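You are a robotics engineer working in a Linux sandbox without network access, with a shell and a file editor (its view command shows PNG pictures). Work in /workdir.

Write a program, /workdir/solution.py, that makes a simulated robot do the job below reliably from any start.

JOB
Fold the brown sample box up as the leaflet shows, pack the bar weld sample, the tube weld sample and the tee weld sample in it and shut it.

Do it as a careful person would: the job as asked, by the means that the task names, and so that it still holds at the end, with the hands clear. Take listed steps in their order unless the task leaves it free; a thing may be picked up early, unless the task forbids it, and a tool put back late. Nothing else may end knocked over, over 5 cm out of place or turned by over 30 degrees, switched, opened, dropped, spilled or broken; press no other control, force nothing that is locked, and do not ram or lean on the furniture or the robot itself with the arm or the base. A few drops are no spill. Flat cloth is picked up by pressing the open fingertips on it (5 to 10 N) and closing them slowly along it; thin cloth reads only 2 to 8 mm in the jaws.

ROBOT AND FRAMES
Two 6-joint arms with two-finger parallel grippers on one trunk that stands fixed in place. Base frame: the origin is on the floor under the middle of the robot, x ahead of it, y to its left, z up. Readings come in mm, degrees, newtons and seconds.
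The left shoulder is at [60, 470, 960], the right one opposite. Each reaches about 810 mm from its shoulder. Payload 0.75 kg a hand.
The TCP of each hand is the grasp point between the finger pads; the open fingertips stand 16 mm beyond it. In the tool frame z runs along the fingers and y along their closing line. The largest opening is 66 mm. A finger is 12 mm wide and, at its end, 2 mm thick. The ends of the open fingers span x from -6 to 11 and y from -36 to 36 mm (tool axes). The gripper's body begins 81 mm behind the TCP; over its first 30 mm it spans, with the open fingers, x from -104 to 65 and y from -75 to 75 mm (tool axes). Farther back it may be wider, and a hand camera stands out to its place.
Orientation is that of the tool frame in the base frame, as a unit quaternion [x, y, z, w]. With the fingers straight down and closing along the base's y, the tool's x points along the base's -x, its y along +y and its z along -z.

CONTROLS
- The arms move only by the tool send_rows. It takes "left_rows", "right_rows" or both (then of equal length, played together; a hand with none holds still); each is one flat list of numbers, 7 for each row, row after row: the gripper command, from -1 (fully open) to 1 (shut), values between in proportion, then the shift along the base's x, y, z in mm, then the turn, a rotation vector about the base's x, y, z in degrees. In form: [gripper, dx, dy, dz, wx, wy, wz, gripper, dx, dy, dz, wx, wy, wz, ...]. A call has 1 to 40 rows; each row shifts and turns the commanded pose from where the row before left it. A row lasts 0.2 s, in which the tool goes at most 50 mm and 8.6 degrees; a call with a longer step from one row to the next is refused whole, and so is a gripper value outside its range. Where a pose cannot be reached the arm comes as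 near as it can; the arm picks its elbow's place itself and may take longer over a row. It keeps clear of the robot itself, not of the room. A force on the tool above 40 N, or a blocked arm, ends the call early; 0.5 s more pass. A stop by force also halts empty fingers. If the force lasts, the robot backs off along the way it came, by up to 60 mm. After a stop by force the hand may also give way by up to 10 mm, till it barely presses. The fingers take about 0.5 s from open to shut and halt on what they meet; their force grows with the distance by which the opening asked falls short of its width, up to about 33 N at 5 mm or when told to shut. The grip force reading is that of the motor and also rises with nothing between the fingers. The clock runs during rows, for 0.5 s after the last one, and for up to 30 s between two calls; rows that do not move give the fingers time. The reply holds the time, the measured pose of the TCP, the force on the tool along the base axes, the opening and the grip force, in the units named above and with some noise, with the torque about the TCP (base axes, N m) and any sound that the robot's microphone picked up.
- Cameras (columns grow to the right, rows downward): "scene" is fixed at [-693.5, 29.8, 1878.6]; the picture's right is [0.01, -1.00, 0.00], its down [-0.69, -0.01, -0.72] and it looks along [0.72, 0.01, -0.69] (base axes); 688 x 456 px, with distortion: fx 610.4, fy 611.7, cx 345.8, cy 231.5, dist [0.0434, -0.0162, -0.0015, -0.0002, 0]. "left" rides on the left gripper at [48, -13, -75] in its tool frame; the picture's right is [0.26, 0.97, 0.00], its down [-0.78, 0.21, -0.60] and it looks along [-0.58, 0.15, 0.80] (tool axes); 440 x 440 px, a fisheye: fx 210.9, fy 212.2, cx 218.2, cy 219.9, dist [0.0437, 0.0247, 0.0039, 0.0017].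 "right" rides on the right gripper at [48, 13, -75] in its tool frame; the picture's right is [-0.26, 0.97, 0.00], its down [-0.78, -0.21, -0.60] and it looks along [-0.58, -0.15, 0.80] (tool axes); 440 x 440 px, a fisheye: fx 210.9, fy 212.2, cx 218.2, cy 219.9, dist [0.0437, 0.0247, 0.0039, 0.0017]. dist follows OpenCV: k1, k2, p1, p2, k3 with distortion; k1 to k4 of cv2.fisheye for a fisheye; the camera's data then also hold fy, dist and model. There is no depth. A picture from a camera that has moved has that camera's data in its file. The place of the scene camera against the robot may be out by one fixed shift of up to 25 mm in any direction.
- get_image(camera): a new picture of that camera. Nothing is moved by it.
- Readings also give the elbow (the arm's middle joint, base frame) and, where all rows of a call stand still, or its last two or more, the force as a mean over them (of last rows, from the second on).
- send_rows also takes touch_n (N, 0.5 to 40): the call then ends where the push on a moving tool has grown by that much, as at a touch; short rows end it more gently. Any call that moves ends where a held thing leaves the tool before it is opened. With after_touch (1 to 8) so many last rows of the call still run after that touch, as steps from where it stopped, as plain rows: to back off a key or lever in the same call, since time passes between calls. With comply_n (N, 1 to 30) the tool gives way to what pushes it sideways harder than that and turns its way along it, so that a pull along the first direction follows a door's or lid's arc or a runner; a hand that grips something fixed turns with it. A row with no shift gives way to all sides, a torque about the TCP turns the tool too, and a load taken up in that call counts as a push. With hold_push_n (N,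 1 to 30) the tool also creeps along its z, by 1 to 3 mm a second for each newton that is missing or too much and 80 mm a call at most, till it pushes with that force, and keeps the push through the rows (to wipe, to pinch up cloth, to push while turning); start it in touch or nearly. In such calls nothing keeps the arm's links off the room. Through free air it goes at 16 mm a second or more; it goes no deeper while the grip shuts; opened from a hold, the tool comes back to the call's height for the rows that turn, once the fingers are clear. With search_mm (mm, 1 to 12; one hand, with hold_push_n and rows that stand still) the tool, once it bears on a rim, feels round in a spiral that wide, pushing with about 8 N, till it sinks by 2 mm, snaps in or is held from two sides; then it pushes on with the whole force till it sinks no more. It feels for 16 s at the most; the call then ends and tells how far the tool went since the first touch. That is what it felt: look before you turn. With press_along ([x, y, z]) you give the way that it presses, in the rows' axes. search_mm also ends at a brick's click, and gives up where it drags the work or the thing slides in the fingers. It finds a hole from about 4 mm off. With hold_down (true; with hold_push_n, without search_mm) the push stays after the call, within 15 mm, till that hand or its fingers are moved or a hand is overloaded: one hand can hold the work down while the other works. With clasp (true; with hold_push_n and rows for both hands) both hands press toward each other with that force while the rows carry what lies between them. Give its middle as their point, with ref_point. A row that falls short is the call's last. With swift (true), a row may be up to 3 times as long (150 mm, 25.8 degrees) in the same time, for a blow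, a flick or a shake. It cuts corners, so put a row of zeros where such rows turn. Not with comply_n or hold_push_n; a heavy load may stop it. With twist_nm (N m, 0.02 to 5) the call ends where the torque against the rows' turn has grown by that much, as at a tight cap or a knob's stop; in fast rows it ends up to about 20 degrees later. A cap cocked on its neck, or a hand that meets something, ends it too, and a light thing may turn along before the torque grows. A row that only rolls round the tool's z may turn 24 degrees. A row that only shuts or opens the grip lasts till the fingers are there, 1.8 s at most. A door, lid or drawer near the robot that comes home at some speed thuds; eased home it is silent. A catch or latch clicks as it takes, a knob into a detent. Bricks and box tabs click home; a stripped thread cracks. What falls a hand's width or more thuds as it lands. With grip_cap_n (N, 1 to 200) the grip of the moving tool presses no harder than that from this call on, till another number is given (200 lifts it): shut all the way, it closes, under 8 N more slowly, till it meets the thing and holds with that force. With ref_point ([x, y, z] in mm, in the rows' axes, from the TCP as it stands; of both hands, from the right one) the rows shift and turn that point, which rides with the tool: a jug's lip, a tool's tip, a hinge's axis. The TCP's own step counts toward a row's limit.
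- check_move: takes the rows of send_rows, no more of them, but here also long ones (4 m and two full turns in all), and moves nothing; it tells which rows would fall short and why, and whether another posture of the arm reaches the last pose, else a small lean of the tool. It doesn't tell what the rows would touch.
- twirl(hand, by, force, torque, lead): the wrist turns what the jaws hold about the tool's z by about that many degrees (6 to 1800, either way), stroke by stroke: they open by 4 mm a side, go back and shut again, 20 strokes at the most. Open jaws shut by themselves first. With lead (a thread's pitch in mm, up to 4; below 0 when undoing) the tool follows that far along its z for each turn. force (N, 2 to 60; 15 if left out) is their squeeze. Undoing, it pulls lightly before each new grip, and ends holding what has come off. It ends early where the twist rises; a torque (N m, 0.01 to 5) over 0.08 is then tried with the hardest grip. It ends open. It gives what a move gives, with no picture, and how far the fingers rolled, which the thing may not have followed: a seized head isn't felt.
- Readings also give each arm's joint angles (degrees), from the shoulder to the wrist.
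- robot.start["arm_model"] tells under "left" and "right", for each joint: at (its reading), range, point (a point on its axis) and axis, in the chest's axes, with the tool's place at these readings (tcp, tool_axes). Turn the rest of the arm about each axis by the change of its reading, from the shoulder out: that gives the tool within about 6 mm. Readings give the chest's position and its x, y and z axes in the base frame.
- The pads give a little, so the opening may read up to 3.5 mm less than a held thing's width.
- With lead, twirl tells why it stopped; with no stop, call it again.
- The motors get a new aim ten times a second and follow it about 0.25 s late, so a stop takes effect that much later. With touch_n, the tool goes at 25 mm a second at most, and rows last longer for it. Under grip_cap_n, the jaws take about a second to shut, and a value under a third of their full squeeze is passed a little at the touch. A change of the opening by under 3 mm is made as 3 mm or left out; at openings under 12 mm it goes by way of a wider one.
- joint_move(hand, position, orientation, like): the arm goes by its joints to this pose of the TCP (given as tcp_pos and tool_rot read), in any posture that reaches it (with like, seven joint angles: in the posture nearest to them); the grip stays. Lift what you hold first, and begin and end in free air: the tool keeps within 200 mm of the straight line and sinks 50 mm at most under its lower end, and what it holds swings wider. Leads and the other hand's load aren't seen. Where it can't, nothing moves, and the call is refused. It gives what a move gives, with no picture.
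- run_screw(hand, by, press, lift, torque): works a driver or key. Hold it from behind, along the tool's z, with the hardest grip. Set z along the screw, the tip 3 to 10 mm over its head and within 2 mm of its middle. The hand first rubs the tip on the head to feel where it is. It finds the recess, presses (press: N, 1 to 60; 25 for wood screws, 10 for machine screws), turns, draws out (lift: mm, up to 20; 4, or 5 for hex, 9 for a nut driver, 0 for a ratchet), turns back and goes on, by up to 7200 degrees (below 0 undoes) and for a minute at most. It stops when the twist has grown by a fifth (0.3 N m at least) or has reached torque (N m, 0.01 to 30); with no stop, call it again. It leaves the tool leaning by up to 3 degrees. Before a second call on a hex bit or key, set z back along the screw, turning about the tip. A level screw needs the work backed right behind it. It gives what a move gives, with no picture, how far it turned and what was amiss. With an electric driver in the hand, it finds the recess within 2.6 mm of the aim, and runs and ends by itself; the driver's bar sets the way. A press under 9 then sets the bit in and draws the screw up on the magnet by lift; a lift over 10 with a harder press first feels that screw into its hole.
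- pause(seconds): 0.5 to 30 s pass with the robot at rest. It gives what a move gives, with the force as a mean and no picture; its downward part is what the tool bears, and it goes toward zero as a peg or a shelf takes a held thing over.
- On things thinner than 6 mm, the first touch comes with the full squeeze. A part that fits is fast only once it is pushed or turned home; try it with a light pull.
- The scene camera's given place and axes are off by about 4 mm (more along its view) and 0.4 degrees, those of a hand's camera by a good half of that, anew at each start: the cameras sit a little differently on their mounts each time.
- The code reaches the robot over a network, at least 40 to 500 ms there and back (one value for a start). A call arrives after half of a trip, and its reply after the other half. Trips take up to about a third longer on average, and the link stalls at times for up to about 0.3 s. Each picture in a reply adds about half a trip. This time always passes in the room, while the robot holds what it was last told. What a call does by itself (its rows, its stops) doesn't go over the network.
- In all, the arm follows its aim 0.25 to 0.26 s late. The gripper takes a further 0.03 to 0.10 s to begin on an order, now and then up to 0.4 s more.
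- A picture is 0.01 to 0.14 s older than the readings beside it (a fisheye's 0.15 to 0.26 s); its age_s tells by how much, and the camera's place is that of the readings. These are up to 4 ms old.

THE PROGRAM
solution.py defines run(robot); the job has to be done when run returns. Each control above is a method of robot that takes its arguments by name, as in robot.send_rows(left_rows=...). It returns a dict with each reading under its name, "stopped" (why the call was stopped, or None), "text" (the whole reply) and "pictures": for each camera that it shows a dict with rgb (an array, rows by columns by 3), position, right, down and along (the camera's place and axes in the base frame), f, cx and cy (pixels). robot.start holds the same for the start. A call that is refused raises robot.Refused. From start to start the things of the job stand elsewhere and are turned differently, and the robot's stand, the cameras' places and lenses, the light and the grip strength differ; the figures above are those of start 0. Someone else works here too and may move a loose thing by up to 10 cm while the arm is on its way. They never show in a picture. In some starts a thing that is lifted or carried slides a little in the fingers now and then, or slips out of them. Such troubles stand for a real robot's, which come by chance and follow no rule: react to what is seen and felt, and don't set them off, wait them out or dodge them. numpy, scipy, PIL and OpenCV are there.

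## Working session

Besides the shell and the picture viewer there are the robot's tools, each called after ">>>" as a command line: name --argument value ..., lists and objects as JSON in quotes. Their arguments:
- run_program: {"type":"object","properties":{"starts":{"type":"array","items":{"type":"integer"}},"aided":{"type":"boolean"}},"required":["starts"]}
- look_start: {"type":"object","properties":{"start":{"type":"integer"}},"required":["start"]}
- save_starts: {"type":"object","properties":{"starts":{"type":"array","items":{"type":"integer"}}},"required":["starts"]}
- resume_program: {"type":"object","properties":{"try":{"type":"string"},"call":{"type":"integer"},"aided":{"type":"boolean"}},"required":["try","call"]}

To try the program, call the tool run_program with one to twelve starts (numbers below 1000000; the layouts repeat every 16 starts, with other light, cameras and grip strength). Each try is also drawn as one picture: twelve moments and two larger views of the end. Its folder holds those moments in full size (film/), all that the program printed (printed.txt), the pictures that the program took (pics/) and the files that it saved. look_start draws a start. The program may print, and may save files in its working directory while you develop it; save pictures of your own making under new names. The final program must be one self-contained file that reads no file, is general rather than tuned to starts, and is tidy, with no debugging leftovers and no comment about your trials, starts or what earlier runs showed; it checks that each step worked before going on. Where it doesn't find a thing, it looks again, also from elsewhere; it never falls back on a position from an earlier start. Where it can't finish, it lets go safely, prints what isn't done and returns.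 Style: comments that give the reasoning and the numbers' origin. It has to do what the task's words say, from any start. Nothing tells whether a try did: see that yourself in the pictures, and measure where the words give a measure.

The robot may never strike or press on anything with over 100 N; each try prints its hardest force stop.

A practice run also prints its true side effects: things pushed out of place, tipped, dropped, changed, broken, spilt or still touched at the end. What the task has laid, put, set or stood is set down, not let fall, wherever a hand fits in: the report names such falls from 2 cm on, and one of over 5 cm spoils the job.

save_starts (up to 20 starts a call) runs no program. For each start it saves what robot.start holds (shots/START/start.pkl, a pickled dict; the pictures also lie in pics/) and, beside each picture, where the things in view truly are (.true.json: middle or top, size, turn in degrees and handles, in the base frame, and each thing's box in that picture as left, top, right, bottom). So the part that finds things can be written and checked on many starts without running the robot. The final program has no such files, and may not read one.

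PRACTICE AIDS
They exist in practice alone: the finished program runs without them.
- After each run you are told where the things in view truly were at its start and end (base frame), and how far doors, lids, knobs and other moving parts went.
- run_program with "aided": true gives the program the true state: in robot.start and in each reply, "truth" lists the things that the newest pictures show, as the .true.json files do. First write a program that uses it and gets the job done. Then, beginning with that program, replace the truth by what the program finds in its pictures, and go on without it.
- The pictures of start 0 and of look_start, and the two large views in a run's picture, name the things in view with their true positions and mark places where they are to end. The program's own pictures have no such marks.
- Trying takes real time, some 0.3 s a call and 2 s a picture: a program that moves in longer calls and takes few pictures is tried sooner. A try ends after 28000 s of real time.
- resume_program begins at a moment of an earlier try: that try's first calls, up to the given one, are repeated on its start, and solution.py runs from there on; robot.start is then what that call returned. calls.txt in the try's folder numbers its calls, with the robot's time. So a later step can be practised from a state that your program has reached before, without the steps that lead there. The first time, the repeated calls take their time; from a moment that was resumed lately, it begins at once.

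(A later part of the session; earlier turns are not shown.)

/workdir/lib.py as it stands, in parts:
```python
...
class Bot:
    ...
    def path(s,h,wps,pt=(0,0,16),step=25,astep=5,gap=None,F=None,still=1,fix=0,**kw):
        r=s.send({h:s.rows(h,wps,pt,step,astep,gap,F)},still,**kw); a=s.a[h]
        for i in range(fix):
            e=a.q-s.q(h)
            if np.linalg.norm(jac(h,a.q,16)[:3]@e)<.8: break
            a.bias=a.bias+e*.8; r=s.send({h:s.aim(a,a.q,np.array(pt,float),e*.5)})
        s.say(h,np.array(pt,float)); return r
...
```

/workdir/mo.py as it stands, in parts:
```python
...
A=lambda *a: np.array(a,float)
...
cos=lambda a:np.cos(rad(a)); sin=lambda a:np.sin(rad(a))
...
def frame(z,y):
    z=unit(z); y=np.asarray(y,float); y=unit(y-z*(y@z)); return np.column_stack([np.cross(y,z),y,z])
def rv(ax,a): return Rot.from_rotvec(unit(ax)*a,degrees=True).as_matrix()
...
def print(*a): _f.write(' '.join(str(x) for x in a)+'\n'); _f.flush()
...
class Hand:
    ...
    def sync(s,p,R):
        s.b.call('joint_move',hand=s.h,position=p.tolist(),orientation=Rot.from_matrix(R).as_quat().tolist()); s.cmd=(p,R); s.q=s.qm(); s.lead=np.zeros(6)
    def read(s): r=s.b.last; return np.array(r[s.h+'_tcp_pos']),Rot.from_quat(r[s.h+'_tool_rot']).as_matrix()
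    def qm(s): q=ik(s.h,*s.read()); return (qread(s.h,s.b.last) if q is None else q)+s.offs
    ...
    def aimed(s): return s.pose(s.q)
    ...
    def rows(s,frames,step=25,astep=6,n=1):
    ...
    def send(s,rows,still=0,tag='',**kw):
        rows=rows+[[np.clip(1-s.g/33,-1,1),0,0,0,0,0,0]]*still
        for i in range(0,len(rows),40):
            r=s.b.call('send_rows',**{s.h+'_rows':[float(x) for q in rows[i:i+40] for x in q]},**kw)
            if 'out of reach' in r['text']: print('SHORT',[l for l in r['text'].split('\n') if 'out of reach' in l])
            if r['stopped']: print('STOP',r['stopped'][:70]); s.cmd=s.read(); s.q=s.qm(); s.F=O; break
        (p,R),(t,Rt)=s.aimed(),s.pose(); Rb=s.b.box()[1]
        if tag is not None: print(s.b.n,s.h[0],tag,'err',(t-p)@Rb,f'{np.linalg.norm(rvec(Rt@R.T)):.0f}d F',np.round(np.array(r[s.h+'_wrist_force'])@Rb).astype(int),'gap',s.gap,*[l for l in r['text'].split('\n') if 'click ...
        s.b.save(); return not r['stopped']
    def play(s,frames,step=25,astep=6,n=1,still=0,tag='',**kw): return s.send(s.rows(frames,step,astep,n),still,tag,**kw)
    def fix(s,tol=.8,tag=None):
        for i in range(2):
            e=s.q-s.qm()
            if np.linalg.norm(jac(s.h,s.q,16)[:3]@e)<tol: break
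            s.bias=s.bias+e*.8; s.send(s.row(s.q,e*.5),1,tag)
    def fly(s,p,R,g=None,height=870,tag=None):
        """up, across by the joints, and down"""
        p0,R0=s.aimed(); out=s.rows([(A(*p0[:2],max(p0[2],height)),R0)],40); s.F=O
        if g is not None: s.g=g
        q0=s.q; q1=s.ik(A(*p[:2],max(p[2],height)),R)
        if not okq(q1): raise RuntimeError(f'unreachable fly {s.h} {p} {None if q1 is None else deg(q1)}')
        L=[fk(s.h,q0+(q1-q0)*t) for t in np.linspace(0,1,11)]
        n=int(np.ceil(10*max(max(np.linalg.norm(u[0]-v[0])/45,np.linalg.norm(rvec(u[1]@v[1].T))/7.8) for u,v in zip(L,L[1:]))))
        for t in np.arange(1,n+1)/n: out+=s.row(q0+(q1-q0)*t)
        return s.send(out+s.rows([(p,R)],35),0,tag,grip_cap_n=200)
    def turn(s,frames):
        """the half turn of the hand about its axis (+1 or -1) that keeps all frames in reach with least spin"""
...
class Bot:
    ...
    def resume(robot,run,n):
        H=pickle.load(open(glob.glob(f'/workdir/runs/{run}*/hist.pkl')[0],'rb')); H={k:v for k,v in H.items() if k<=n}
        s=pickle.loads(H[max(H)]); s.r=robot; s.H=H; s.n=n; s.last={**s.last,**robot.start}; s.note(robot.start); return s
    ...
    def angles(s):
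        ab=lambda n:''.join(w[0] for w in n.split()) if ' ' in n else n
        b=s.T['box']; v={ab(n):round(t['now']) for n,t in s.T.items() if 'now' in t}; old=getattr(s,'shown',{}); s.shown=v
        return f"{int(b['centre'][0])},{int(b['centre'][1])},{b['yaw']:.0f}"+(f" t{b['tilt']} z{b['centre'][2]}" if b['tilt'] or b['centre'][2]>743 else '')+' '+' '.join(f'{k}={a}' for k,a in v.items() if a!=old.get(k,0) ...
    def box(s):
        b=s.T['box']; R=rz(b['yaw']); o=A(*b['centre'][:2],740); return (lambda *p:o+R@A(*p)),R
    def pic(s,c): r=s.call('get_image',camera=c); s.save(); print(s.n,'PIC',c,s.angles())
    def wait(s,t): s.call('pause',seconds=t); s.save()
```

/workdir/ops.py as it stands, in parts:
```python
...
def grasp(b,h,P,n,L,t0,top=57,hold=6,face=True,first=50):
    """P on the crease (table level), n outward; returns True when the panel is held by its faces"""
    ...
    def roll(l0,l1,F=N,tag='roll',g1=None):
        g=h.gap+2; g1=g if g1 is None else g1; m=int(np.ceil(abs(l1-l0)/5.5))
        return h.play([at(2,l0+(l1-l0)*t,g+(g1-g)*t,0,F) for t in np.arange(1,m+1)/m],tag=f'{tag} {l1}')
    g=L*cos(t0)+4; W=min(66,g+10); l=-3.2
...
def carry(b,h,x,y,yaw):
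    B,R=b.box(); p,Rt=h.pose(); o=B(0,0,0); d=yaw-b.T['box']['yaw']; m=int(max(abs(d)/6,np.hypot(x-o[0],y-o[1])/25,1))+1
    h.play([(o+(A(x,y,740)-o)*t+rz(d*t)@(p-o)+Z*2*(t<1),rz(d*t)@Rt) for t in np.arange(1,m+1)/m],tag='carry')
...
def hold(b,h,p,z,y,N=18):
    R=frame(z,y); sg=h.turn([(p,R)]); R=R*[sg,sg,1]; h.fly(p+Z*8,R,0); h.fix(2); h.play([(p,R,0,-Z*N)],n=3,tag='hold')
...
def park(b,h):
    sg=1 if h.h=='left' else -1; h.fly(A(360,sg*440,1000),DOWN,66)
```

View /workdir/v/a.png

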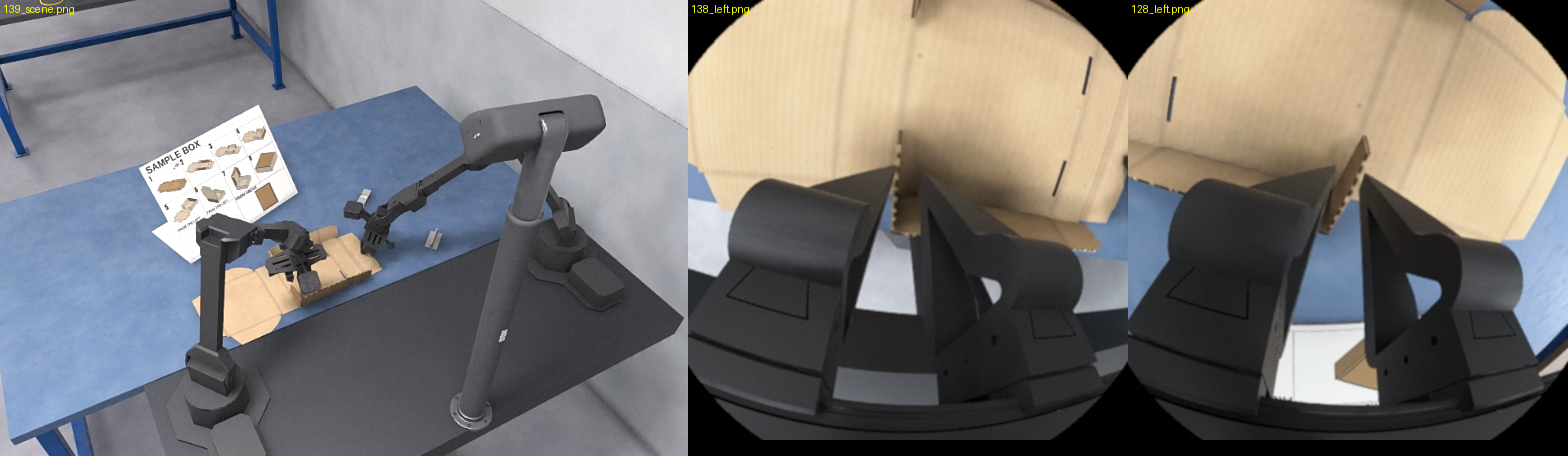

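```bash
cd /workdir && python3 - <<'E'
import re
s=open('mo.py').read()
s=s.replace("print('SHORT',[l for l in r['text'].split('\\n') if 'out of reach' in l])","s.lost=True; print('SHORT',[l[:150] for l in r['text'].split('\\n') if 'out of reach' in l])")
s=s.replace("s.cmd=s.read(); s.q=s.qm(); s.F=O; break","s.cmd=s.read(); s.q=s.qm(); s.F=O; s.lost=True; break")
s=s.replace("""        p0,R0=s.aimed(); out=s.rows([(A(*p0[:2],max(p0[2],height)),R0)],40); s.F=O
""","""        s.bias=np.zeros(6); p0,R0=s.aimed(); out=s.rows([(A(*p0[:2],max(p0[2],height)),R0)],40); s.F=O
        if getattr(s,'lost',False): s.send(out,0,None); out=[]; s.sync(*s.read()); s.lost=False
""")
open('mo.py','w').write(s)
E
cat >> ops.py <<'E'
class Cut:
    """vertical plane across a hinge: u inward from P, z above the table, lean>0 puts the body inward"""
    def __init__(s,h,P,n,keys):
        s.P,s.n,s.ax,s.R0,s.sg=P,n,np.cross(n,Z),frame(-Z,n),1
        s.sg=h.turn([s.at(u,z,l)[:2] for u,z,l in keys])
    def at(s,u,z,l,g=0,ref=0,cmd=None,F=(0,0)):
        """ref +1: the inner tip is at (u,z); -1: the outer tip"""
        R=rv(s.ax,l)@s.R0
        return s.P-s.n*u+Z*z+R[:,1]*ref*g/2,R*[s.sg,s.sg,1],(g if cmd is None else cmd),-s.n*F[0]+Z*F[1]
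def finish(b,h,P,n,L,t0,top=150,k=.01,link=0,hold=6,depth=13,N=10):
    rho=L-depth; e=lambda t:A(-cos(t),sin(t)); m=lambda t:A(-sin(t),-cos(t))
    pt=lambda t:A(0,1.5)+link*e(t/2)+rho*e(t)
    force=lambda t:-m(t)*k*min(max(t-t0,0),(16.8 if link else 8.4)+.34*t)*1000/rho-e(t)*N
    c=Cut(h,P,n,[(*pt(t0),t0-90),(*pt(110),20),(*pt(135),42)])
    h.fly(*c.at(*(pt(t0)+e(t0)*30),t0-90,26)[:3]); h.play([c.at(*pt(t0),t0-90,26)],15,tag=None); h.fix()
    h.play([c.at(*pt(t0),t0-90,0)],n=3,tag='grip',grip_cap_n=25)
    h.play([c.at(*pt(t),t-90,0,F=force(t)) for t in np.linspace(t0,132,11)],tag='roll')
    fr=[]
    for s in np.linspace(0,1,7)[1:]:
        t=132+(top-132)*s; fr.append(c.at(*(pt(t)+1.5*m(t)),42-6*s,3+13*s,-1,F=force(t)+e(t)*N*s*.5))
    h.play(fr,tag='push',grip_cap_n=200); b.wait(hold); print('held',b.angles())
    h.play([c.at(*(pt(t)+2*m(t)),min(36,t-90),16,-1,F=force(t)*.3+e(t)*N*.3) for t in np.linspace(top,95,7)[1:]]+[c.at(*(pt(92)+e(92)*40+2*m(92)),2,16,-1)],tag='back')
E
cat > exp.py <<'E'
from ops import *
def run(robot):
    b=Bot.resume(robot,'019',93); L=b.L; L.lost=True; b.pic('scene')
    B,R=b.box(); finish(b,L,B(91.5,0,0),R@X,48.5,b.T['right side']['now']); b.pic('left'); b.pic('scene')
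    B,R=b.box(); finish(b,L,B(-91.5,0,0),-R@X,48.5,b.T['left side']['now']); b.pic('left'); b.pic('scene')
E
```

```text
(no output)
```

>>> resume_program --try "019_start1" --call 93 --aided true

```text
start 1: the program ran to its end; ended at 145 s after 3 calls; force stops 1, the hardest at 47 N; side effects: none; picture: runs/020_start1/film.png
truly, at the start (base frame, mm): brown sample box middle [388.0, 59.0, 741.0], turned 1.0 degrees; bar weld sample middle [589.0, -182.0, 748.0], turned -49.0 degrees; brown sample box inside top [388.0, 60.0, 743.0], turned 1.0 degrees; tube weld sample middle [497.0, -300.0, 750.0], turned -108.0 degrees; tee weld sample middle [334.0, -276.0, 750.0], turned -48.0 degrees; brown sample box left side middle [272.0, 57.0, 741.0], turned to 0.0 degrees (shut 90.0, open 0.0); brown sample box left front ear middle [274.0, -51.0, 741.0], turned to -0.0 degrees (shut 90.0, open 0.0); brown sample box front wall middle [390.0, -47.0, 741.0], turned to -0.0 degrees (shut 90.0, open 0.0); brown sample box wall top middle [390.0, -75.0, 741.0], turned to -0.0 degrees (shut 90.0, open 0.0); brown sample box inner wall middle [390.0, -101.0, 741.0], turned to 0.0 degrees (shut 90.0, open 0.0); brown sample box left back ear middle [271.0, 162.0, 741.0], turned to 0.0 degrees (shut 90.0, open 0.0); brown sample box back wall middle [386.0, 164.0, 741.0], turned to -0.0 degrees (shut 90.0, open 0.0); brown sample box right side middle [504.0, 60.0, 741.0], turned to 0.0 degrees (shut 90.0, open 0.0); brown sample box right front ear middle [505.0, -47.0, 741.0], turned to -0.0 degrees (shut 90.0, open 0.0); brown sample box left lid wing middle [279.0, 266.0, 741.0], turned to 0.0 degrees (shut 90.0, open 0.0); brown sample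 box right back ear middle [502.0, 166.0, 741.0], turned to 0.0 degrees (shut 90.0, open 0.0)
truly, at the end (base frame, mm): brown sample box middle [385.0, 101.0, 742.0], turned 1.0 degrees; bar weld sample middle [589.0, -182.0, 748.0], turned -49.0 degrees; brown sample box inside top [385.0, 103.0, 743.0], turned 1.0 degrees; tube weld sample middle [497.0, -300.0, 750.0], turned -108.0 degrees; tee weld sample middle [334.0, -276.0, 750.0], turned -48.0 degrees; brown sample box left side middle [288.0, 100.0, 765.0], turned to 77.1 degrees (shut 90.0, open 0.0); brown sample box left back ear middle [286.0, 205.0, 765.0], turned to -1.4 degrees (shut 90.0, open 0.0); brown sample box back wall middle [384.0, 207.0, 742.0], turned to -0.0 degrees (shut 90.0, open 0.0); brown sample box left front ear middle [290.0, -8.0, 765.0], turned to 0.1 degrees (shut 90.0, open 0.0); brown sample box left lid wing middle [276.0, 309.0, 742.0], turned to 0.2 degrees (shut 90.0, open 0.0); brown sample box front wall middle [387.0, -5.0, 742.0], turned to 0.1 degrees (shut 90.0, open 0.0); brown sample box right side middle [482.0, 103.0, 765.0], turned to 78.0 degrees (shut 90.0, open 0.0); brown sample box right back ear middle [481.0, 208.0, 765.0], turned to -1.1 degrees (shut 90.0, open 0.0); brown sample box lid middle [382.0, 307.0, 741.0], turned to 0.0 degrees (shut 90.0, open 0.0); brown sample box wall top middle [388.0, -32.0, 742.0], turned to -0.0 degrees (shut 90.0, open 0.0); brown sample box inner wall middle [388.0, -59.0, 742.0], turned to -0.0 degrees (shut 90.0, open 0.0)
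truly, parts that move: brown sample box left side turns from 90 (shut) to 0 (open) degrees: 0 at the start, 0 to 132.7 on the way, 77.1 at the end; brown sample box left front ear turns from 90 (shut) to 0 (open) degrees: -0 at the start, -0 to 0.5 on the way, 0.1 at the end; brown sample box front wall turns from 90 (shut) to 0 (open) degrees: -0 at the start, -0 to 0.5 on the way, 0.1 at the end; brown sample box wall top turns from 90 (shut) to 0 (open) degrees: -0 at the start, -0.1 to -0 on the way, -0 at the end; brown sample box inner wall turns from 90 (shut) to 0 (open) degrees: 0 at the start, 0 to 0 on the way, -0 at the end; brown sample box left back ear turns from 90 (shut) to 0 (open) degrees: 0 at the start, -1.4 to 1.1 on the way, -1.4 at the end; brown sample box back wall turns from 90 (shut) to 0 (open) degrees: -0 at the start, -0.3 to 1.1 on the way, -0 at the end; brown sample box right side turns from 90 (shut) to 0 (open) degrees: 0 at the start, 0 to 134.1 on the way, 78 at the end
```

```bash
cd /workdir && ./o
```

```text
94 PIC scene 385,101,1 
e 4, in run
 B,R=b.box(); finish(b,L,B(91.5,0,0),R@X,48.5,b.T['right side']['now']); b.pic('left'); b.pic('scene')
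 ~~~~~~^^^^^^^^^^^^^^^^^^^^^^^^^^^^^^^^^^^^^^^^^^^^^^^^^^^
 File "/workdir/ops.py", line 62, in finish
 h.fly(*c.at(*(pt(t0)+e(t0)*30),t0-90,26)[:3]); h.play([c.at(*pt(t0),t0-90,26)],15,tag=None); h.fix()
 ~~~~~^^^^^^^^^^^^^^^^^^^^^^^^^^^^^^^^^^^^^^^^
 File "/workdir/mo.py", line 73, in fly
 if not okq(q1): raise RuntimeError(f'unreachable fly {s.h} {p} {None if q1 is None else deg(q1)}')
 ^^^^^^^^^^^^^^^^^^^^^^^^^^^^^^^^^^^^^^^^^^^^^^^^^^^^^^^^^^^^^^^^^^^^^^^^^^^^^^^^^^
RuntimeError: unreachable fly left [490.1 102.8 805.6] None
```

```bash
cd /workdir && cat >> ops.py <<'E'
def take(b,h,sx,y=0,depth=25):
    B,R=b.box(); t=b.T['right side' if sx>0 else 'left side']['now']; e=A(-cos(t),sin(t)); pt=A(0,1.5)+(48.5-depth)*e
    c=Cut(h,B(sx*91.5,y,0),R@X*sx,[(*pt,t-90)])
    h.fly(*c.at(*(pt+e*40),t-90,26)[:3]); h.play([c.at(*pt,t-90,26)],15,tag=None); h.play([c.at(*pt,t-90,0)],n=3,tag=None,grip_cap_n=25)
def release(b,h,g=14):
    p,R=h.aimed(); h.play([(p,R,g),(p,R,g),(p,R,g),(p-R[:,2]*45,R,g)],tag='leave',grip_cap_n=200)
E
cat > fake.py <<'E'
"""Kinematic stand-in for dry runs (dev only)."""
import numpy as np, pickle, glob
from scipy.spatial.transform import Rotation as Rot
class Fake:
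    def __init__(s): s.start={}; s.s=None
    def get(s):
        return {'stopped':None,'text':'',**s.s}
    def init(s):
        import mo,gc
        if s.s is None:
            s.b=[o for o in gc.get_objects() if isinstance(o,mo.Bot)][0]; s.s={k:v for k,v in s.b.last.items() if k not in('truth','text','stopped')}
    def upd(s):
        import kin
        for h in (s.b.L,s.b.R):
            p,R=kin.fk(h.h,h.q-h.offs); s.s[h.h+'_tcp_pos']=p; s.s[h.h+'_tool_rot']=Rot.from_matrix(R).as_quat(); s.s[h.h+'_finger_gap']=max(h.g,2.2)
    def send_rows(s,**kw): s.init(); s.upd(); return s.get()
    def joint_move(s,**kw): s.init(); return s.get()
    def pause(s,**kw): s.init(); return s.get()
    get_image=pause
if __name__=='__main__':
    import os,sys,traceback; os.makedirs('/tmp/dry',exist_ok=True); os.chdir('/tmp/dry'); sys.path.insert(0,'/workdir')
    import exp
    try: exp.run(Fake()); print('dry ok')
    except Exception: print(traceback.format_exc()[-600:])
E
cat > exp.py <<'E'
from ops import *
def run(robot):
    b=Bot.resume(robot,'019',93); L=b.L; L.lost=True
    take(b,L,-1); carry(b,L,400,220,0); release(b,L); b.pic('scene')
    if not robot.start: b.T['box']['centre']=[400,220,741]
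    B,R=b.box(); finish(b,L,B(91.5,0,0),R@X,48.5,b.T['right side']['now']); b.pic('left'); b.pic('scene')
    B,R=b.box(); finish(b,L,B(-91.5,0,0),-R@X,48.5,b.T['left side']['now']); b.pic('left'); b.pic('scene')
E
python3 fake.py
```

```text
dry ok
```

>>> resume_program --try "019_start1" --call 93 --aided true

```text
start 1: the program ran to its end; ended at 195 s after 28 calls; force stops 0; side effects: none; picture: runs/021_start1/film.png
truly, at the start (base frame, mm): brown sample box middle [388.0, 59.0, 741.0], turned 1.0 degrees; bar weld sample middle [589.0, -182.0, 748.0], turned -49.0 degrees; brown sample box inside top [388.0, 60.0, 743.0], turned 1.0 degrees; tube weld sample middle [497.0, -300.0, 750.0], turned -108.0 degrees; tee weld sample middle [334.0, -276.0, 750.0], turned -48.0 degrees; brown sample box left side middle [272.0, 57.0, 741.0], turned to 0.0 degrees (shut 90.0, open 0.0); brown sample box left front ear middle [274.0, -51.0, 741.0], turned to -0.0 degrees (shut 90.0, open 0.0); brown sample box front wall middle [390.0, -47.0, 741.0], turned to -0.0 degrees (shut 90.0, open 0.0); brown sample box wall top middle [390.0, -75.0, 741.0], turned to -0.0 degrees (shut 90.0, open 0.0); brown sample box inner wall middle [390.0, -101.0, 741.0], turned to 0.0 degrees (shut 90.0, open 0.0); brown sample box left back ear middle [271.0, 162.0, 741.0], turned to 0.0 degrees (shut 90.0, open 0.0); brown sample box back wall middle [386.0, 164.0, 741.0], turned to -0.0 degrees (shut 90.0, open 0.0); brown sample box right side middle [504.0, 60.0, 741.0], turned to 0.0 degrees (shut 90.0, open 0.0); brown sample box right front ear middle [505.0, -47.0, 741.0], turned to -0.0 degrees (shut 90.0, open 0.0); brown sample box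 left lid wing middle [279.0, 266.0, 741.0], turned to 0.0 degrees (shut 90.0, open 0.0); brown sample box right back ear middle [502.0, 166.0, 741.0], turned to 0.0 degrees (shut 90.0, open 0.0)
truly, at the end (base frame, mm): brown sample box middle [391.0, 221.0, 742.0], turned -1.0 degrees; bar weld sample middle [589.0, -182.0, 748.0], turned -49.0 degrees; brown sample box inside top [391.0, 223.0, 743.0], turned -1.0 degrees; tube weld sample middle [497.0, -300.0, 750.0], turned -108.0 degrees; tee weld sample middle [334.0, -276.0, 750.0], turned -48.0 degrees; brown sample box left side middle [298.0, 222.0, 766.0], turned to 86.5 degrees (shut 90.0, open 0.0); brown sample box left back ear middle [295.0, 327.0, 765.0], turned to -10.0 degrees (shut 90.0, open 0.0); brown sample box left front ear middle [292.0, 115.0, 765.0], turned to -9.8 degrees (shut 90.0, open 0.0); brown sample box front wall middle [390.0, 115.0, 742.0], turned to 0.3 degrees (shut 90.0, open 0.0); brown sample box back wall middle [393.0, 327.0, 742.0], turned to -0.0 degrees (shut 90.0, open 0.0); brown sample box wall top middle [389.0, 88.0, 742.0], turned to -0.0 degrees (shut 90.0, open 0.0); brown sample box right side middle [486.0, 220.0, 765.0], turned to 82.7 degrees (shut 90.0, open 0.0); brown sample box inner wall middle [389.0, 61.0, 742.0], turned to -0.0 degrees (shut 90.0, open 0.0); brown sample box left lid wing middle [289.0, 432.0, 742.0], turned to 0.2 degrees (shut 90.0, open 0.0); brown sample box right back ear middle [489.0, 325.0, 765.0], turned to -4.0 degrees (shut 90.0, open 0.0); brown sample box right front ear middle [486.0, 112.0, 765.0], turned to -3.7 degrees (shut 90.0, open 0.0)
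truly, parts that move: brown sample box left side turns from 90 (shut) to 0 (open) degrees: 0 at the start, 0 to 147 on the way, 86.5 at the end; brown sample box left front ear turns from 90 (shut) to 0 (open) degrees: -0 at the start, -25.1 to 0.1 on the way, -9.8 at the end; brown sample box front wall turns from 90 (shut) to 0 (open) degrees: -0 at the start, -0 to 0.4 on the way, 0.3 at the end; brown sample box wall top turns from 90 (shut) to 0 (open) degrees: -0 at the start, -0 to -0 on the way, -0 at the end; brown sample box inner wall turns from 90 (shut) to 0 (open) degrees: 0 at the start, 0 to 0 on the way, -0 at the end; brown sample box left back ear turns from 90 (shut) to 0 (open) degrees: 0 at the start, -25.5 to 0 on the way, -10 at the end; brown sample box back wall turns from 90 (shut) to 0 (open) degrees: -0 at the start, -0.3 to 0.2 on the way, -0 at the end; brown sample box right side turns from 90 (shut) to 0 (open) degrees: 0 at the start, 0 to 144 on the way, 82.7 at the end
```

```bash
cd /workdir && ./o
```

```text
99 l carry err [-0.3 -3.1 -0.5] 0d F [3 -8 -1] gap 2.0 | 399,217,0 
100 l leave err [-0.1 -1.0 -1.1] 0d F [5 -5 -5] gap 14.0 | 399,217,0 
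101 PIC scene 399,217,0 
106 l grip err [-1.0 0.4 1.5] 0d F [4 -2 0] gap 1.7 | 396,218,0 rlw=1
107 l roll err [-8.5 -0.2 -1.8] 2d F [-5 6 27] gap 2.5 | 390,217,0 rs=136 rfe=-1
108 l push err [-4.3 -0.0 -1.8] 1d F [-2 4 16] gap 17.9 | 383,218,-1 ls=76 rs=141 rfe=-8 rbe=-8
held 383,218,-1 rs=144 rfe=-17 rbe=-17
110 l back err [-2.4 1.8 2.1] 0d F [0 0 -6] gap 16.0 | 373,220,-2 rs=83 rfe=-4 rbe=-4
111 PIC left 373,220,-2 
112 PIC scene 373,220,-2 
115 l grip err [0.7 -0.1 -0.6] 0d F [-3 2 2] gap 1.7 | 372,220,-2 
116 l roll err [4.7 -0.3 -3.5] 2d F [-8 3 24] gap 3.1 | 373,219,-2 ls=139 lfe=-4 lbe=-4
117 l push err [3.8 0.3 -0.6] 1d F [3 -3 16] gap 18.2 | 381,219,-2 ls=144 lfe=-16 lbe=-16
held 381,219,-2 ls=147 lfe=-25 lbe=-26
119 l back err [1.0 -0.4 -1.5] 0d F [8 -5 -5] gap 16.0 | 391,221,-1 ls=86 lfe=-10 lbe=-10
120 PIC left 391,221,-1 
121 PIC scene 391,221,-1 
```

```bash
cd /workdir && cat >> ops.py <<'E'
NM={1:'right',-1:'left'}
def ear(b,h,sx,sy,top=148,hold=4,r=36,depth=22):
    side=b.T[NM[sx]+' side']['now']; a0=b.T[NM[sx]+(' back' if sy>0 else ' front')+' ear']['now']
    B,Rb=b.box(); up=Rb@A(sx*cos(side),0,sin(side)); d=Rb@Y*sy; H=B(sx*91.5,sy*78.3,1.5)+up*(47-depth); ax=up*sx*sy
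    R0=frame(-up,np.cross(up,d)); at=lambda a,R0:(H+rv(ax,a)@d*r,rv(ax,a)@R0)
    sg=h.turn([at(a,R0) for a in (a0,50,100,top)]); R0=R0*[sg,sg,1]; p,R=at(a0,R0)
    h.fly(p+up*35,R,26); h.play([(p,R)],15,tag=None); h.fix(1.5); h.play([(p,R,0)],n=3,tag='grip',grip_cap_n=25)
    h.play([at(a,R0) for a in np.linspace(a0,top,21)[1:]],astep=9,tag='ear'); b.wait(hold); print('held',b.angles())
    h.play([at(a,R0) for a in np.linspace(top,90,8)[1:]],astep=9,tag=None); release(b,h)
def fold2(b,h,ang,P,n,L,**kw):
    for k in range(6):
        B,R=b.box()
        if grasp(b,h,B(*P,0),R@n,L,ang(),**kw): return
        b.pic(h.h)
    raise RuntimeError('fold failed')
E
cat > exp.py <<'E'
from ops import *
def run(robot):
    b=Bot.resume(robot,'021',121); L=b.L
    B,R=b.box(); hold(b,b.R,B(-60,-168,3),R@A(0,1,-1.1),R@X,22)
    ear(b,L,1,1); b.pic('left'); ear(b,L,-1,1); b.pic('left'); ear(b,L,1,-1); b.pic('left'); b.pic('scene')
    L.fly(*L.aimed(),height=900); B,R=b.box(); hold(b,b.R,B(60,-168,3),R@A(0,1,-1.1),R@X,22)
    ear(b,L,-1,-1); b.pic('left'); b.pic('scene'); park(b,b.R)
    rel=lambda:b.T['wall top']['now']+b.T['inner wall']['now']
    for k in range(3):
        B,R=b.box(); grasp(b,L,B(0,-129.6,0),-R@Y,53.4,rel(),face=False,hold=.5,first=46); b.pic('left')
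    b.pic('scene')
E
python3 fake.py
```

```text
dry ok
```

>>> resume_program --try "021_start1" --call 121 --aided true

```text
start 1: the program ran to its end; ended at 342 s after 77 calls; force stops 0; side effects: none; picture: runs/022_start1/film.png
truly, at the start (base frame, mm): brown sample box middle [388.0, 59.0, 741.0], turned 1.0 degrees; bar weld sample middle [589.0, -182.0, 748.0], turned -49.0 degrees; brown sample box inside top [388.0, 60.0, 743.0], turned 1.0 degrees; tube weld sample middle [497.0, -300.0, 750.0], turned -108.0 degrees; tee weld sample middle [334.0, -276.0, 750.0], turned -48.0 degrees; brown sample box left side middle [272.0, 57.0, 741.0], turned to 0.0 degrees (shut 90.0, open 0.0); brown sample box left front ear middle [274.0, -51.0, 741.0], turned to -0.0 degrees (shut 90.0, open 0.0); brown sample box front wall middle [390.0, -47.0, 741.0], turned to -0.0 degrees (shut 90.0, open 0.0); brown sample box wall top middle [390.0, -75.0, 741.0], turned to -0.0 degrees (shut 90.0, open 0.0); brown sample box inner wall middle [390.0, -101.0, 741.0], turned to 0.0 degrees (shut 90.0, open 0.0); brown sample box left back ear middle [271.0, 162.0, 741.0], turned to 0.0 degrees (shut 90.0, open 0.0); brown sample box back wall middle [386.0, 164.0, 741.0], turned to -0.0 degrees (shut 90.0, open 0.0); brown sample box right side middle [504.0, 60.0, 741.0], turned to 0.0 degrees (shut 90.0, open 0.0); brown sample box right front ear middle [505.0, -47.0, 741.0], turned to -0.0 degrees (shut 90.0, open 0.0); brown sample box left lid wing middle [279.0, 266.0, 741.0], turned to 0.0 degrees (shut 90.0, open 0.0); brown sample box right back ear middle [502.0, 166.0, 741.0], turned to 0.0 degrees (shut 90.0, open 0.0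)
truly, at the end (base frame, mm): brown sample box middle [385.0, 257.0, 742.0], turned -3.0 degrees; bar weld sample middle [589.0, -182.0, 748.0], turned -49.0 degrees; brown sample box inside top [385.0, 259.0, 743.0], turned -3.0 degrees; tube weld sample middle [497.0, -300.0, 750.0], turned -108.0 degrees; tee weld sample middle [334.0, -276.0, 750.0], turned -48.0 degrees; brown sample box inner wall middle [378.0, 97.0, 743.0], turned to 6.0 degrees (shut 90.0, open 0.0); brown sample box wall top middle [379.0, 124.0, 742.0], turned to -1.5 degrees (shut 90.0, open 0.0); brown sample box front wall middle [380.0, 151.0, 742.0], turned to -0.5 degrees (shut 90.0, open 0.0); brown sample box right front ear middle [447.0, 173.0, 769.0], turned to 84.3 degrees (shut 90.0, open 0.0); brown sample box left front ear middle [317.0, 178.0, 768.0], turned to 83.3 degrees (shut 90.0, open 0.0); brown sample box right side middle [479.0, 253.0, 766.0], turned to 83.1 degrees (shut 90.0, open 0.0); brown sample box left side middle [292.0, 261.0, 766.0], turned to 86.2 degrees (shut 90.0, open 0.0); brown sample box right back ear middle [456.0, 335.0, 769.0], turned to 84.0 degrees (shut 90.0, open 0.0); brown sample box left back ear middle [323.0, 340.0, 767.0], turned to 85.1 degrees (shut 90.0, open 0.0); brown sample box back wall middle [390.0, 362.0, 742.0], turned to 0.1 degrees (shut 90.0, open 0.0); leaflet middle [735.0, 221.0, 873.0], turned -70.0 degrees
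truly, parts that move: brown sample box left side turns from 90 (shut) to 0 (open) degrees: 0 at the start, 0 to 147 on the way, 86.2 at the end; brown sample box left front ear turns from 90 (shut) to 0 (open) degrees: -0 at the start, -25.1 to 146.3 on the way, 83.3 at the end; brown sample box front wall turns from 90 (shut) to 0 (open) degrees: -0 at the start, -2.7 to 0.4 on the way, -0.5 at the end; brown sample box wall top turns from 90 (shut) to 0 (open) degrees: -0 at the start, -1.5 to 9.8 on the way, -1.5 at the end; brown sample box inner wall turns from 90 (shut) to 0 (open) degrees: 0 at the start, 0 to 26.4 on the way, 6 at the end; brown sample box left back ear turns from 90 (shut) to 0 (open) degrees: 0 at the start, -25.5 to 149.1 on the way, 85.1 at the end; brown sample box back wall turns from 90 (shut) to 0 (open) degrees: -0 at the start, -0.8 to 0.6 on the way, 0.1 at the end; brown sample box right side turns from 90 (shut) to 0 (open) degrees: 0 at the start, 0 to 144 on the way, 83.1 at the end
```

```bash
cd /workdir && ./o
```

```text
124 r hold err [0.9 0.4 2.0 ] 1d F [-7 -11 32] gap 0.0 | 391,222,-1 
129 l grip err [0.9 0.6 2.2] 1d F [1 2 0] gap 1.7 | 391,222,-1 rbe=-5
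130 l ear err [0.9 2.1 3.1] 0d F [-8 7 2] gap 1.7 | 391,223,0 bw=-1 rbe=147
held 391,223,0 
133 l leave err [-0.4 -1.2 2.0 ] 1d F [0 0 -6] gap 13.7 | 391,222,-1 bw=0 rbe=85
134 PIC left 391,222,-1 
139 l grip err [-0.0 -0.7 -1.2] 0d F [2 2 -1] gap 1.7 | 390,223,0 lbe=-9
140 l ear err [0.4 -0.2 -0.9] 0d F [5 -4 -3] gap 1.7 | 391,223,0 ls=87 lbe=149
held 391,223,0 ls=86
143 l leave err [-0.8 -2.4 -2.1] 0d F [0 2 -6] gap 13.7 | 391,223,0 ls=87 lbe=86
144 PIC left 391,223,0 
149 l grip err [1.3 0.3 1.3] 0d F [-14 12 0] gap 1.7 | 390,224,0 iw=1 rs=84 rfe=-3
150 l ear err [1.3 0.6 0.9] 1d F [-10 6 3] gap 1.7 | 390,224,0 iw=0 bw=-1 rs=83 rfe=148
held 391,224,0 
153 l leave err [1.7 0.4 0.9] 0d F [0 -2 -5] gap 13.7 | 391,224,0 bw=0 rfe=86
154 PIC left 391,224,0 
155 PIC scene 391,224,0 
160 r hold err [0.6 -2.0 3.9] 0d F [-9 -9 30] gap 0.0 | 388,216,-1 rfe=85
163 l grip err [2.8 1.0 -2.1] 0d F [0 -1 2] gap 2.0 | 388,216,-1 ls=85
164 l ear err [2.2 -2.8 -0.6] 1d F [8 -9 -5] gap 1.7 | 388,216,-1 t1 z742.0 ls=86 lfe=146 fw=-2 iw=1
held 388,216,-1 t1 z742.0 ls=85 fw=-3 wt=1 iw=2 bw=1
167 l leave err [-1.6 -0.1 -4.0 ] 0d F [0 1 -5] gap 13.7 | 388,216,-1 ls=86 lfe=84 fw=-1 wt=0 iw=1 bw=0
168 PIC left 388,216,-1 
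169 PIC scene 388,216,-1 
174 l land err [-0.8 -1.3 1.8] 1d F [3 -4 27] gap 65.0 | 385,209,-2 fw=0 iw=0
175 l close err [-0.8 -3.1 1.4] 1d F [4 -9 14] gap 56.3 | 385,206,-2 wt=1
176 l roll 28 err [-1.8 4.4 -5.7] 1d F [4 -7 9] gap 31.9 | 386,211,-2 wt=0 rbe=84
177 l back 15 err [-0.6 2.6 -3.7] 1d F [-7 8 9] gap 0.0 | 386,203,-2 
178 l open err [1.6 -0.3 -2.3] 1d F [-8 11 1] gap 63.3 | 388,223,-2 
179 PIC left 388,223,-2 
183 l land err [0.8 -1.3 1.8] 1d F [-1 1 25] gap 65.0 | 388,223,-2 
184 l close err [0.8 -2.9 1.4] 1d F [6 -9 12] gap 55.2 | 388,220,-2 wt=1
185 l roll 28 err [-1.7 -0.3 -1.5] 1d F [4 -5 10] gap 42.6 | 388,227,-3 wt=10 iw=21 lbe=85
186 l back 15 err [-1.1 -4.6 2.6] 1d F [-4 4 10] gap 38.6 | 386,231,-2 wt=3 iw=15
187 l open err [1.2 -0.7 -0.2] 0d F [-8 12 1] gap 63.0 | 386,240,-2 fw=-1 wt=-1 iw=5 rfe=84
188 PIC left 386,240,-2 
192 l land err [2.0 -0.3 1.8] 0d F [-3 3 26] gap 64.7 | 386,240,-2 
193 l close err [1.5 -4.2 1.5] 1d F [8 -11 12] gap 55.4 | 386,236,-2 fw=0 wt=0
194 l roll 28 err [-2.1 -0.3 -1.6] 2d F [7 -6 11] gap 42.6 | 387,243,-4 lfe=83 wt=9 iw=26
195 l back 15 err [-1.3 -5.4 2.1] 1d F [-5 3 10] gap 40.9 | 384,245,-3 wt=4 iw=20
196 l open err [-0.3 -0.9 -0.6] 0d F [-8 10 1] gap 63.6 | 385,257,-3 wt=-2 iw=6
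197 PIC left 385,257,-3 
198 PIC scene 385,257,-3 
```

```bash
cd /workdir && cat >> ops.py <<'E'
def pinch(b,h,P,n,span,t0,top=48,hold=4,face=True,S2=18,d=7):
    """span: how far the panel's edge lies outside the hinge; True when it ends held by its faces"""
    c=Cut(h,P,n,[(4,3,-3),(2,4,25),(2,5,top)]); S,N=(14,18) if t0<6 else (12,15)
    at=lambda u,l,g,cmd,F=0,up=0:c.at(u,3+up+2*max(0,sin(l)),l,g,1,cmd,(0,-F))
    def roll(l0,l1,F=N,tag='roll',g1=None):
        g=h.gap+2; g1=g if g1 is None else g1; m=int(np.ceil(abs(l1-l0)/5.5))
        return h.play([at(2,l0+(l1-l0)*t,g+(g1-g)*t,0,F) for t in np.arange(1,m+1)/m],tag=f'{tag} {l1}')
    W=min(66,span+14); l=-3.2; d=min(d,(W-span)/2)
    h.fly(*at(d,l,W,W,0,4)[:3],height=740+95); h.fix(); h.play([at(d,l,W,W,N)],n=3,tag=None)
    h.play([at(4,l,span+4,0,N)],n=4,tag='close',grip_cap_n=S)
    ok=roll(l,26); l=26
    if ok and (h.gap>.6*span or t0>15):
        ok=roll(l,top); l=top
        if ok and face and t0>18:
            h.play([(None,None,0,h.F)],tag=None,grip_cap_n=S2)
            if h.gap>10: roll(l,0,N*.7,'back',3); l=0
            if h.gap<12:
                if l<top: roll(l,top,8)
                b.wait(hold); print('held',b.angles()); roll(top,0,3,'back'); release(b,h); return True
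        elif ok:
            if not face and t0>18: h.play([(None,None,0,h.F)],n=3,tag='squeeze',grip_cap_n=S2)
            b.wait(hold); print('held',b.angles())
    if ok and l>12: roll(l,12,4,None); l=12
    g=h.gap+2; h.play([at(2,l,g,0,0,5)],n=2,tag=None); h.play([at(4,l,W,W,0,8),at(6,l,W,W,0,12),at(6,-3,W,W,0,85)],tag='open',grip_cap_n=200)
    return False
E
sed -i "s/return h.play(\[at(2,l0+(l1-l0)\*t,g+(g1-g)\*t,0,F) for t in np.arange(1,m+1)\/m\],tag=f'{tag} {l1}')/return h.play([at(2,l0+(l1-l0)*t,g+(g1-g)*t,0,F) for t in np.arange(1,m+1)\/m],tag=tag and f'{tag} {l1}')/" ops.py
cat > exp.py <<'E'
from ops import *
def run(robot):
    b=Bot.resume(robot,'022',198); L=b.L
    take(b,L,-1); carry(b,L,370,300,0); release(b,L); b.pic('left')
    rel=lambda:b.T['wall top']['now']+b.T['inner wall']['now']
    for k in range(5):
        B,R=b.box(); t=rel(); f=pinch(b,L,B(0,-129.6,0),-R@Y,6.9*cos(t/2)+46.5*cos(t),t); b.pic('left')
        if f: break
    b.pic('scene'); B,R=b.box(); finish(b,L,B(0,-129.6,0),-R@Y,46.5,rel(),top=165,k=.0055,link=6.9); b.pic('left'); b.pic('scene')
E
python3 fake.py
```

```text
s])
         ~~~~~~^^^^^^^^^^^^^^^^^^^^^^^^^^^^^^^^^^^^^
  File "/workdir/mo.py", line 86, in turn
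    if best is None: raise RuntimeError(f'no reach {s.h} {[(p,None if s.ik(p,R) is None else deg(s.ik(p,R))) for p,R in frames]}')
                     ^^^^^^^^^^^^^^^^^^^^^^^^^^^^^^^^^^^^^^^^^^^^^^^^^^^^^^^^^^^^^^^^^^^^^^^^^^^^^^^^^^^^^^^^^^^^^^^^^^^^^^^^^^^^^
RuntimeError: no reach left [(array([376.1,  87.3, 744.4]), None), (array([378.6, 135.1, 778.6]), array([-39.2,  29.5, 105. , -27.6,  36.6, 164.9])), (array([379.3, 148.6, 771.6]), array([ -28.6,   31.6,  115.7,  -75.3,   38.6, -141.4]))]
```

>>> resume_program --try "022_start1" --call 198 --aided true

```text
start 1: the program ran to its end; ended at 424 s after 46 calls; force stops 0; side effects: none; picture: runs/023_start1/film.png
truly, at the start (base frame, mm): brown sample box middle [388.0, 59.0, 741.0], turned 1.0 degrees; bar weld sample middle [589.0, -182.0, 748.0], turned -49.0 degrees; brown sample box inside top [388.0, 60.0, 743.0], turned 1.0 degrees; tube weld sample middle [497.0, -300.0, 750.0], turned -108.0 degrees; tee weld sample middle [334.0, -276.0, 750.0], turned -48.0 degrees; brown sample box left side middle [272.0, 57.0, 741.0], turned to 0.0 degrees (shut 90.0, open 0.0); brown sample box left front ear middle [274.0, -51.0, 741.0], turned to -0.0 degrees (shut 90.0, open 0.0); brown sample box front wall middle [390.0, -47.0, 741.0], turned to -0.0 degrees (shut 90.0, open 0.0); brown sample box wall top middle [390.0, -75.0, 741.0], turned to -0.0 degrees (shut 90.0, open 0.0); brown sample box inner wall middle [390.0, -101.0, 741.0], turned to 0.0 degrees (shut 90.0, open 0.0); brown sample box left back ear middle [271.0, 162.0, 741.0], turned to 0.0 degrees (shut 90.0, open 0.0); brown sample box back wall middle [386.0, 164.0, 741.0], turned to -0.0 degrees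 (shut 90.0, open 0.0); brown sample box right side middle [504.0, 60.0, 741.0], turned to 0.0 degrees (shut 90.0, open 0.0); brown sample box right front ear middle [505.0, -47.0, 741.0], turned to -0.0 degrees (shut 90.0, open 0.0); brown sample box left lid wing middle [279.0, 266.0, 741.0], turned to 0.0 degrees (shut 90.0, open 0.0); brown sample box right back ear middle [502.0, 166.0, 741.0], turned to 0.0 degrees (shut 90.0, open 0.0)
truly, at the end (base frame, mm): brown sample box middle [379.0, 345.0, 742.0], turned -2.0 degrees; bar weld sample middle [589.0, -182.0, 748.0], turned -49.0 degrees; brown sample box inside top [379.0, 346.0, 743.0], turned -2.0 degrees; tube weld sample middle [497.0, -300.0, 750.0], turned -108.0 degrees; tee weld sample middle [334.0, -276.0, 750.0], turned -48.0 degrees; brown sample box inner wall middle [374.0, 209.0, 766.0], turned to 86.9 degrees (shut 90.0, open 0.0); brown sample box wall top middle [374.0, 212.0, 742.0], turned to 4.1 degrees (shut 90.0, open 0.0); brown sample box front wall middle [375.0, 239.0, 741.0], turned to 0.0 degrees (shut 90.0, open 0.0); brown sample box left front ear middle [312.0, 266.0, 768.0], turned to 83.1 degrees (shut 90.0, open 0.0); brown sample box right front ear middle [442.0, 261.0, 769.0], turned to 84.1 degrees (shut 90.0, open 0.0); brown sample box left side middle [286.0, 348.0, 766.0], turned to 85.5 degrees (shut 90.0, open 0.0); brown sample box right side middle [474.0, 341.0, 765.0], turned to 83.0 degrees (shut 90.0, open 0.0); brown sample box left back ear middle [316.0, 428.0, 768.0], turned to 84.8 degrees (shut 90.0, open 0.0); brown sample box right back ear middle [450.0, 423.0, 769.0], turned to 83.8 degrees (shut 90.0, open 0.0); brown sample box back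 wall middle [383.0, 450.0, 742.0], turned to -0.0 degrees (shut 90.0, open 0.0); leaflet middle [735.0, 221.0, 873.0], turned -70.0 degrees
truly, parts that move: brown sample box left side turns from 90 (shut) to 0 (open) degrees: 0 at the start, 0 to 86.7 on the way, 85.5 at the end; brown sample box left front ear turns from 90 (shut) to 0 (open) degrees: -0 at the start, -10.5 to 146.3 on the way, 83.1 at the end; brown sample box front wall turns from 90 (shut) to 0 (open) degrees: -0 at the start, -2.7 to 1.5 on the way, 0 at the end; brown sample box wall top turns from 90 (shut) to 0 (open) degrees: -0 at the start, -1.5 to 16 on the way, 4.1 at the end; brown sample box inner wall turns from 90 (shut) to 0 (open) degrees: 0 at the start, 0 to 152.7 on the way, 86.9 at the end; brown sample box left back ear turns from 90 (shut) to 0 (open) degrees: 0 at the start, -10 to 149.1 on the way, 84.8 at the end; brown sample box back wall turns from 90 (shut) to 0 (open) degrees: -0 at the start, -0.8 to 0.8 on the way, -0 at the end; brown sample box right side turns from 90 (shut) to 0 (open) degrees: 0 at the start, 0 to 83.5 on the way, 83 at the end
```

```bash
cd /workdir && ./o
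```

```text
202 l carry err [1.3 -1.3 -0.2] 0d F [5 -5 -1] gap 2.0 | 372,297,-1 wt=-1
203 l leave err [-1.8 1.4 -2.4] 0d F [0 1 -5] gap 14.0 | 372,298,-1 
204 PIC left 372,298,-1 
209 l close err [-1.5 -3.5 1.0 ] 1d F [3 -8 12] gap 55.7 | 372,294,-1 wt=0
210 l roll 26 err [-3.6 -0.4 -1.4] 1d F [2 -7 8] gap 44.2 | 374,300,-2 wt=10 iw=26
211 l roll 48 err [-2.8 -3.6 -0.5] 2d F [-1 -4 25] gap 42.6 | 375,302,-3 wt=4 iw=52
held 375,302,-2 wt=2 iw=55
STOP stopped in row 2 (left hand): the held thing left the tool; the comman
215 l open err [5.2 -2.5 7.9] 2d F [-1 2 -4] gap 65.5 | 376,318,-1 wt=0 iw=28
216 PIC left 376,318,-1 
223 l close err [-1.7 -1.1 0.8] 1d F [5 -6 9] gap 50.7 | 376,315,-1 
224 l roll 26 err [-2.8 0.2 -2.3] 1d F [4 -4 6] gap 35.8 | 376,319,-1 wt=7 iw=53
225 l roll 48 err [-2.2 -5.6 -0.5] 1d F [0 -6 19] gap 34.2 | 376,319,-1 wt=3 iw=80
227 l back 0 err [-1.2 -6.1 2.1] 1d F [-5 3 15] gap 2.2 | 376,320,-1 wt=0 iw=89
228 l roll 48 err [-0.5 -1.4 0.2] 1d F [-2 -2 16] gap 2.2 | 379,322,-2 wt=16 iw=119
held 379,322,-2 
230 l back 0 err [0.7 -2.7 2.5] 1d F [-6 5 10] gap 2.2 | 378,322,-1 wt=2 iw=88
231 l leave err [-0.8 -1.3 -1.9] 0d F [1 0 -6] gap 14.3 | 377,327,-2 t1 z743.0 fw=2 wt=4 iw=72 bw=1
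232 PIC left 377,328,-2 t1 z742.0 
233 PIC scene 377,328,-2 t1 z742.0 
238 l grip err [0.7 -1.5 -0.1] 0d F [0 0 0] gap 2.0 | 377,329,-2 fw=1 iw=70 bw=0
239 l roll err [0.8 2.6 -4.3] 1d F [0 2 15] gap 2.2 | 378,332,-3 fw=0 wt=5 iw=129
240 l push err [-2.4 -0.4 -4.6] 1d F [-2 3 11] gap 16.2 | 377,336,-3 wt=10 iw=153
held 377,336,-3 
242 l back err [0.7 -1.2 -0.2] 0d F [0 0 -6] gap 16.8 | 379,345,-2 wt=4 iw=87
243 PIC left 379,345,-2 
244 PIC scene 379,345,-2 
```

```bash
cd /workdir && sed -i "s/g=h.gap+2; h.play(\[at(2,l,g,0,0,5)\],n=2,tag=None); h.play(\[at(4,l,W,W,0,8)/g=h.gap+2; h.play([at(2,l,g,0,0,2)],n=1,tag=None); h.play([at(3,l,g+10,g+10,0,6),at(4,l,W,W,0,8)/" ops.py && cat > exp.py <<'E'
from ops import *
def run(robot):
    b=Bot.resume(robot,'023',244); L=b.L
    for k in range(3):
        B,R=b.box(); t=b.T['front wall']['now']; w=b.T['wall top']['now']; i=b.T['inner wall']['now']
        span=max(48.1*cos(t)+6.9*cos(t+w)+max(0,46.5*cos(t+w+i))+1.5,20)
        pinch(b,L,B(0,-81.5,0),-R@Y,span,t,face=False,hold=5); b.pic('left'); b.pic('scene')
E
python3 fake.py
```

```text
dry ok
```

>>> resume_program --try "023_start1" --call 244 --aided true

```text
start 1: the program ran to its end; ended at 489 s after 41 calls; force stops 0; side effects: none; picture: runs/024_start1/film.png
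truly, at the start (base frame, mm): brown sample box middle [388.0, 59.0, 741.0], turned 1.0 degrees; bar weld sample middle [589.0, -182.0, 748.0], turned -49.0 degrees; brown sample box inside top [388.0, 60.0, 743.0], turned 1.0 degrees; tube weld sample middle [497.0, -300.0, 750.0], turned -108.0 degrees; tee weld sample middle [334.0, -276.0, 750.0], turned -48.0 degrees; brown sample box left side middle [272.0, 57.0, 741.0], turned to 0.0 degrees (shut 90.0, open 0.0); brown sample box left front ear middle [274.0, -51.0, 741.0], turned to -0.0 degrees (shut 90.0, open 0.0); brown sample box front wall middle [390.0, -47.0, 741.0], turned to -0.0 degrees (shut 90.0, open 0.0); brown sample box wall top middle [390.0, -75.0, 741.0], turned to -0.0 degrees (shut 90.0, open 0.0); brown sample box inner wall middle [390.0, -101.0, 741.0], turned to 0.0 degrees (shut 90.0, open 0.0); brown sample box left back ear middle [271.0, 162.0, 741.0], turned to 0.0 degrees (shut 90.0, open 0.0); brown sample box back wall middle [386.0, 164.0, 741.0], turned to -0.0 degrees (shut 90.0, open 0.0); brown sample box right side middle [504.0, 60.0, 741.0], turned to 0.0 degrees (shut 90.0, open 0.0); brown sample box right front ear middle [505.0, -47.0, 741.0], turned to -0.0 degrees (shut 90.0, open 0.0); brown sample box left lid wing middle [279.0, 266.0, 741.0], turned to 0.0 degrees (shut 90.0, open 0.0); brown sample box right back ear middle [502.0, 166.0, 741.0], turned to 0.0 degrees (shut 90.0, open 0.0)
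truly, at the end (base frame, mm): brown sample box middle [386.0, 382.0, 741.0], turned -3.0 degrees; bar weld sample middle [589.0, -182.0, 748.0], turned -49.0 degrees; brown sample box inside top [386.0, 384.0, 743.0], turned -3.0 degrees; tube weld sample middle [497.0, -300.0, 750.0], turned -108.0 degrees; tee weld sample middle [334.0, -276.0, 750.0], turned -48.0 degrees; brown sample box inner wall middle [382.0, 290.0, 811.0], turned to 56.3 degrees (shut 90.0, open 0.0); brown sample box wall top middle [382.0, 278.0, 788.0], turned to 2.1 degrees (shut 90.0, open 0.0); brown sample box front wall middle [382.0, 290.0, 763.0], turned to 64.7 degrees (shut 90.0, open 0.0); brown sample box left front ear middle [311.0, 308.0, 774.0], turned to 92.6 degrees (shut 90.0, open 0.0); brown sample box right side middle [486.0, 377.0, 764.0], turned to 69.1 degrees (shut 90.0, open 0.0); brown sample box left side middle [287.0, 386.0, 764.0], turned to 70.5 degrees (shut 90.0, open 0.0); brown sample box left back ear middle [316.0, 466.0, 773.0], turned to 84.7 degrees (shut 90.0, open 0.0); brown sample box right back ear middle [465.0, 460.0, 773.0], turned to 83.6 degrees (shut 90.0, open 0.0); brown sample box back wall middle [391.0, 487.0, 742.0], turned to 0.1 degrees (shut 90.0, open 0.0); brown sample box lid middle [395.0, 588.0, 742.0], turned to -0.1 degrees (shut 90.0, open 0.0); brown sample box right lid wing middle [501.0, 586.0, 742.0], turned to 0.6 degrees (shut 90.0, open 0.0)
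truly, parts that move: brown sample box left side turns from 90 (shut) to 0 (open) degrees: 0 at the start, 0 to 86.2 on the way, 70.5 at the end; brown sample box left front ear turns from 90 (shut) to 0 (open) degrees: -0 at the start, -0 to 156.5 on the way, 92.6 at the end; brown sample box front wall turns from 90 (shut) to 0 (open) degrees: -0 at the start, -0.5 to 118.7 on the way, 64.7 at the end; brown sample box wall top turns from 90 (shut) to 0 (open) degrees: -0 at the start, -1.5 to 16 on the way, 2.1 at the end; brown sample box inner wall turns from 90 (shut) to 0 (open) degrees: 0 at the start, 0 to 152.7 on the way, 56.3 at the end; brown sample box left back ear turns from 90 (shut) to 0 (open) degrees: 0 at the start, 0 to 85.1 on the way, 84.7 at the end; brown sample box back wall turns from 90 (shut) to 0 (open) degrees: -0 at the start, -0.3 to 0.8 on the way, 0.1 at the end; brown sample box right side turns from 90 (shut) to 0 (open) degrees: 0 at the start, 0 to 83.1 on the way, 69.1 at the end
```

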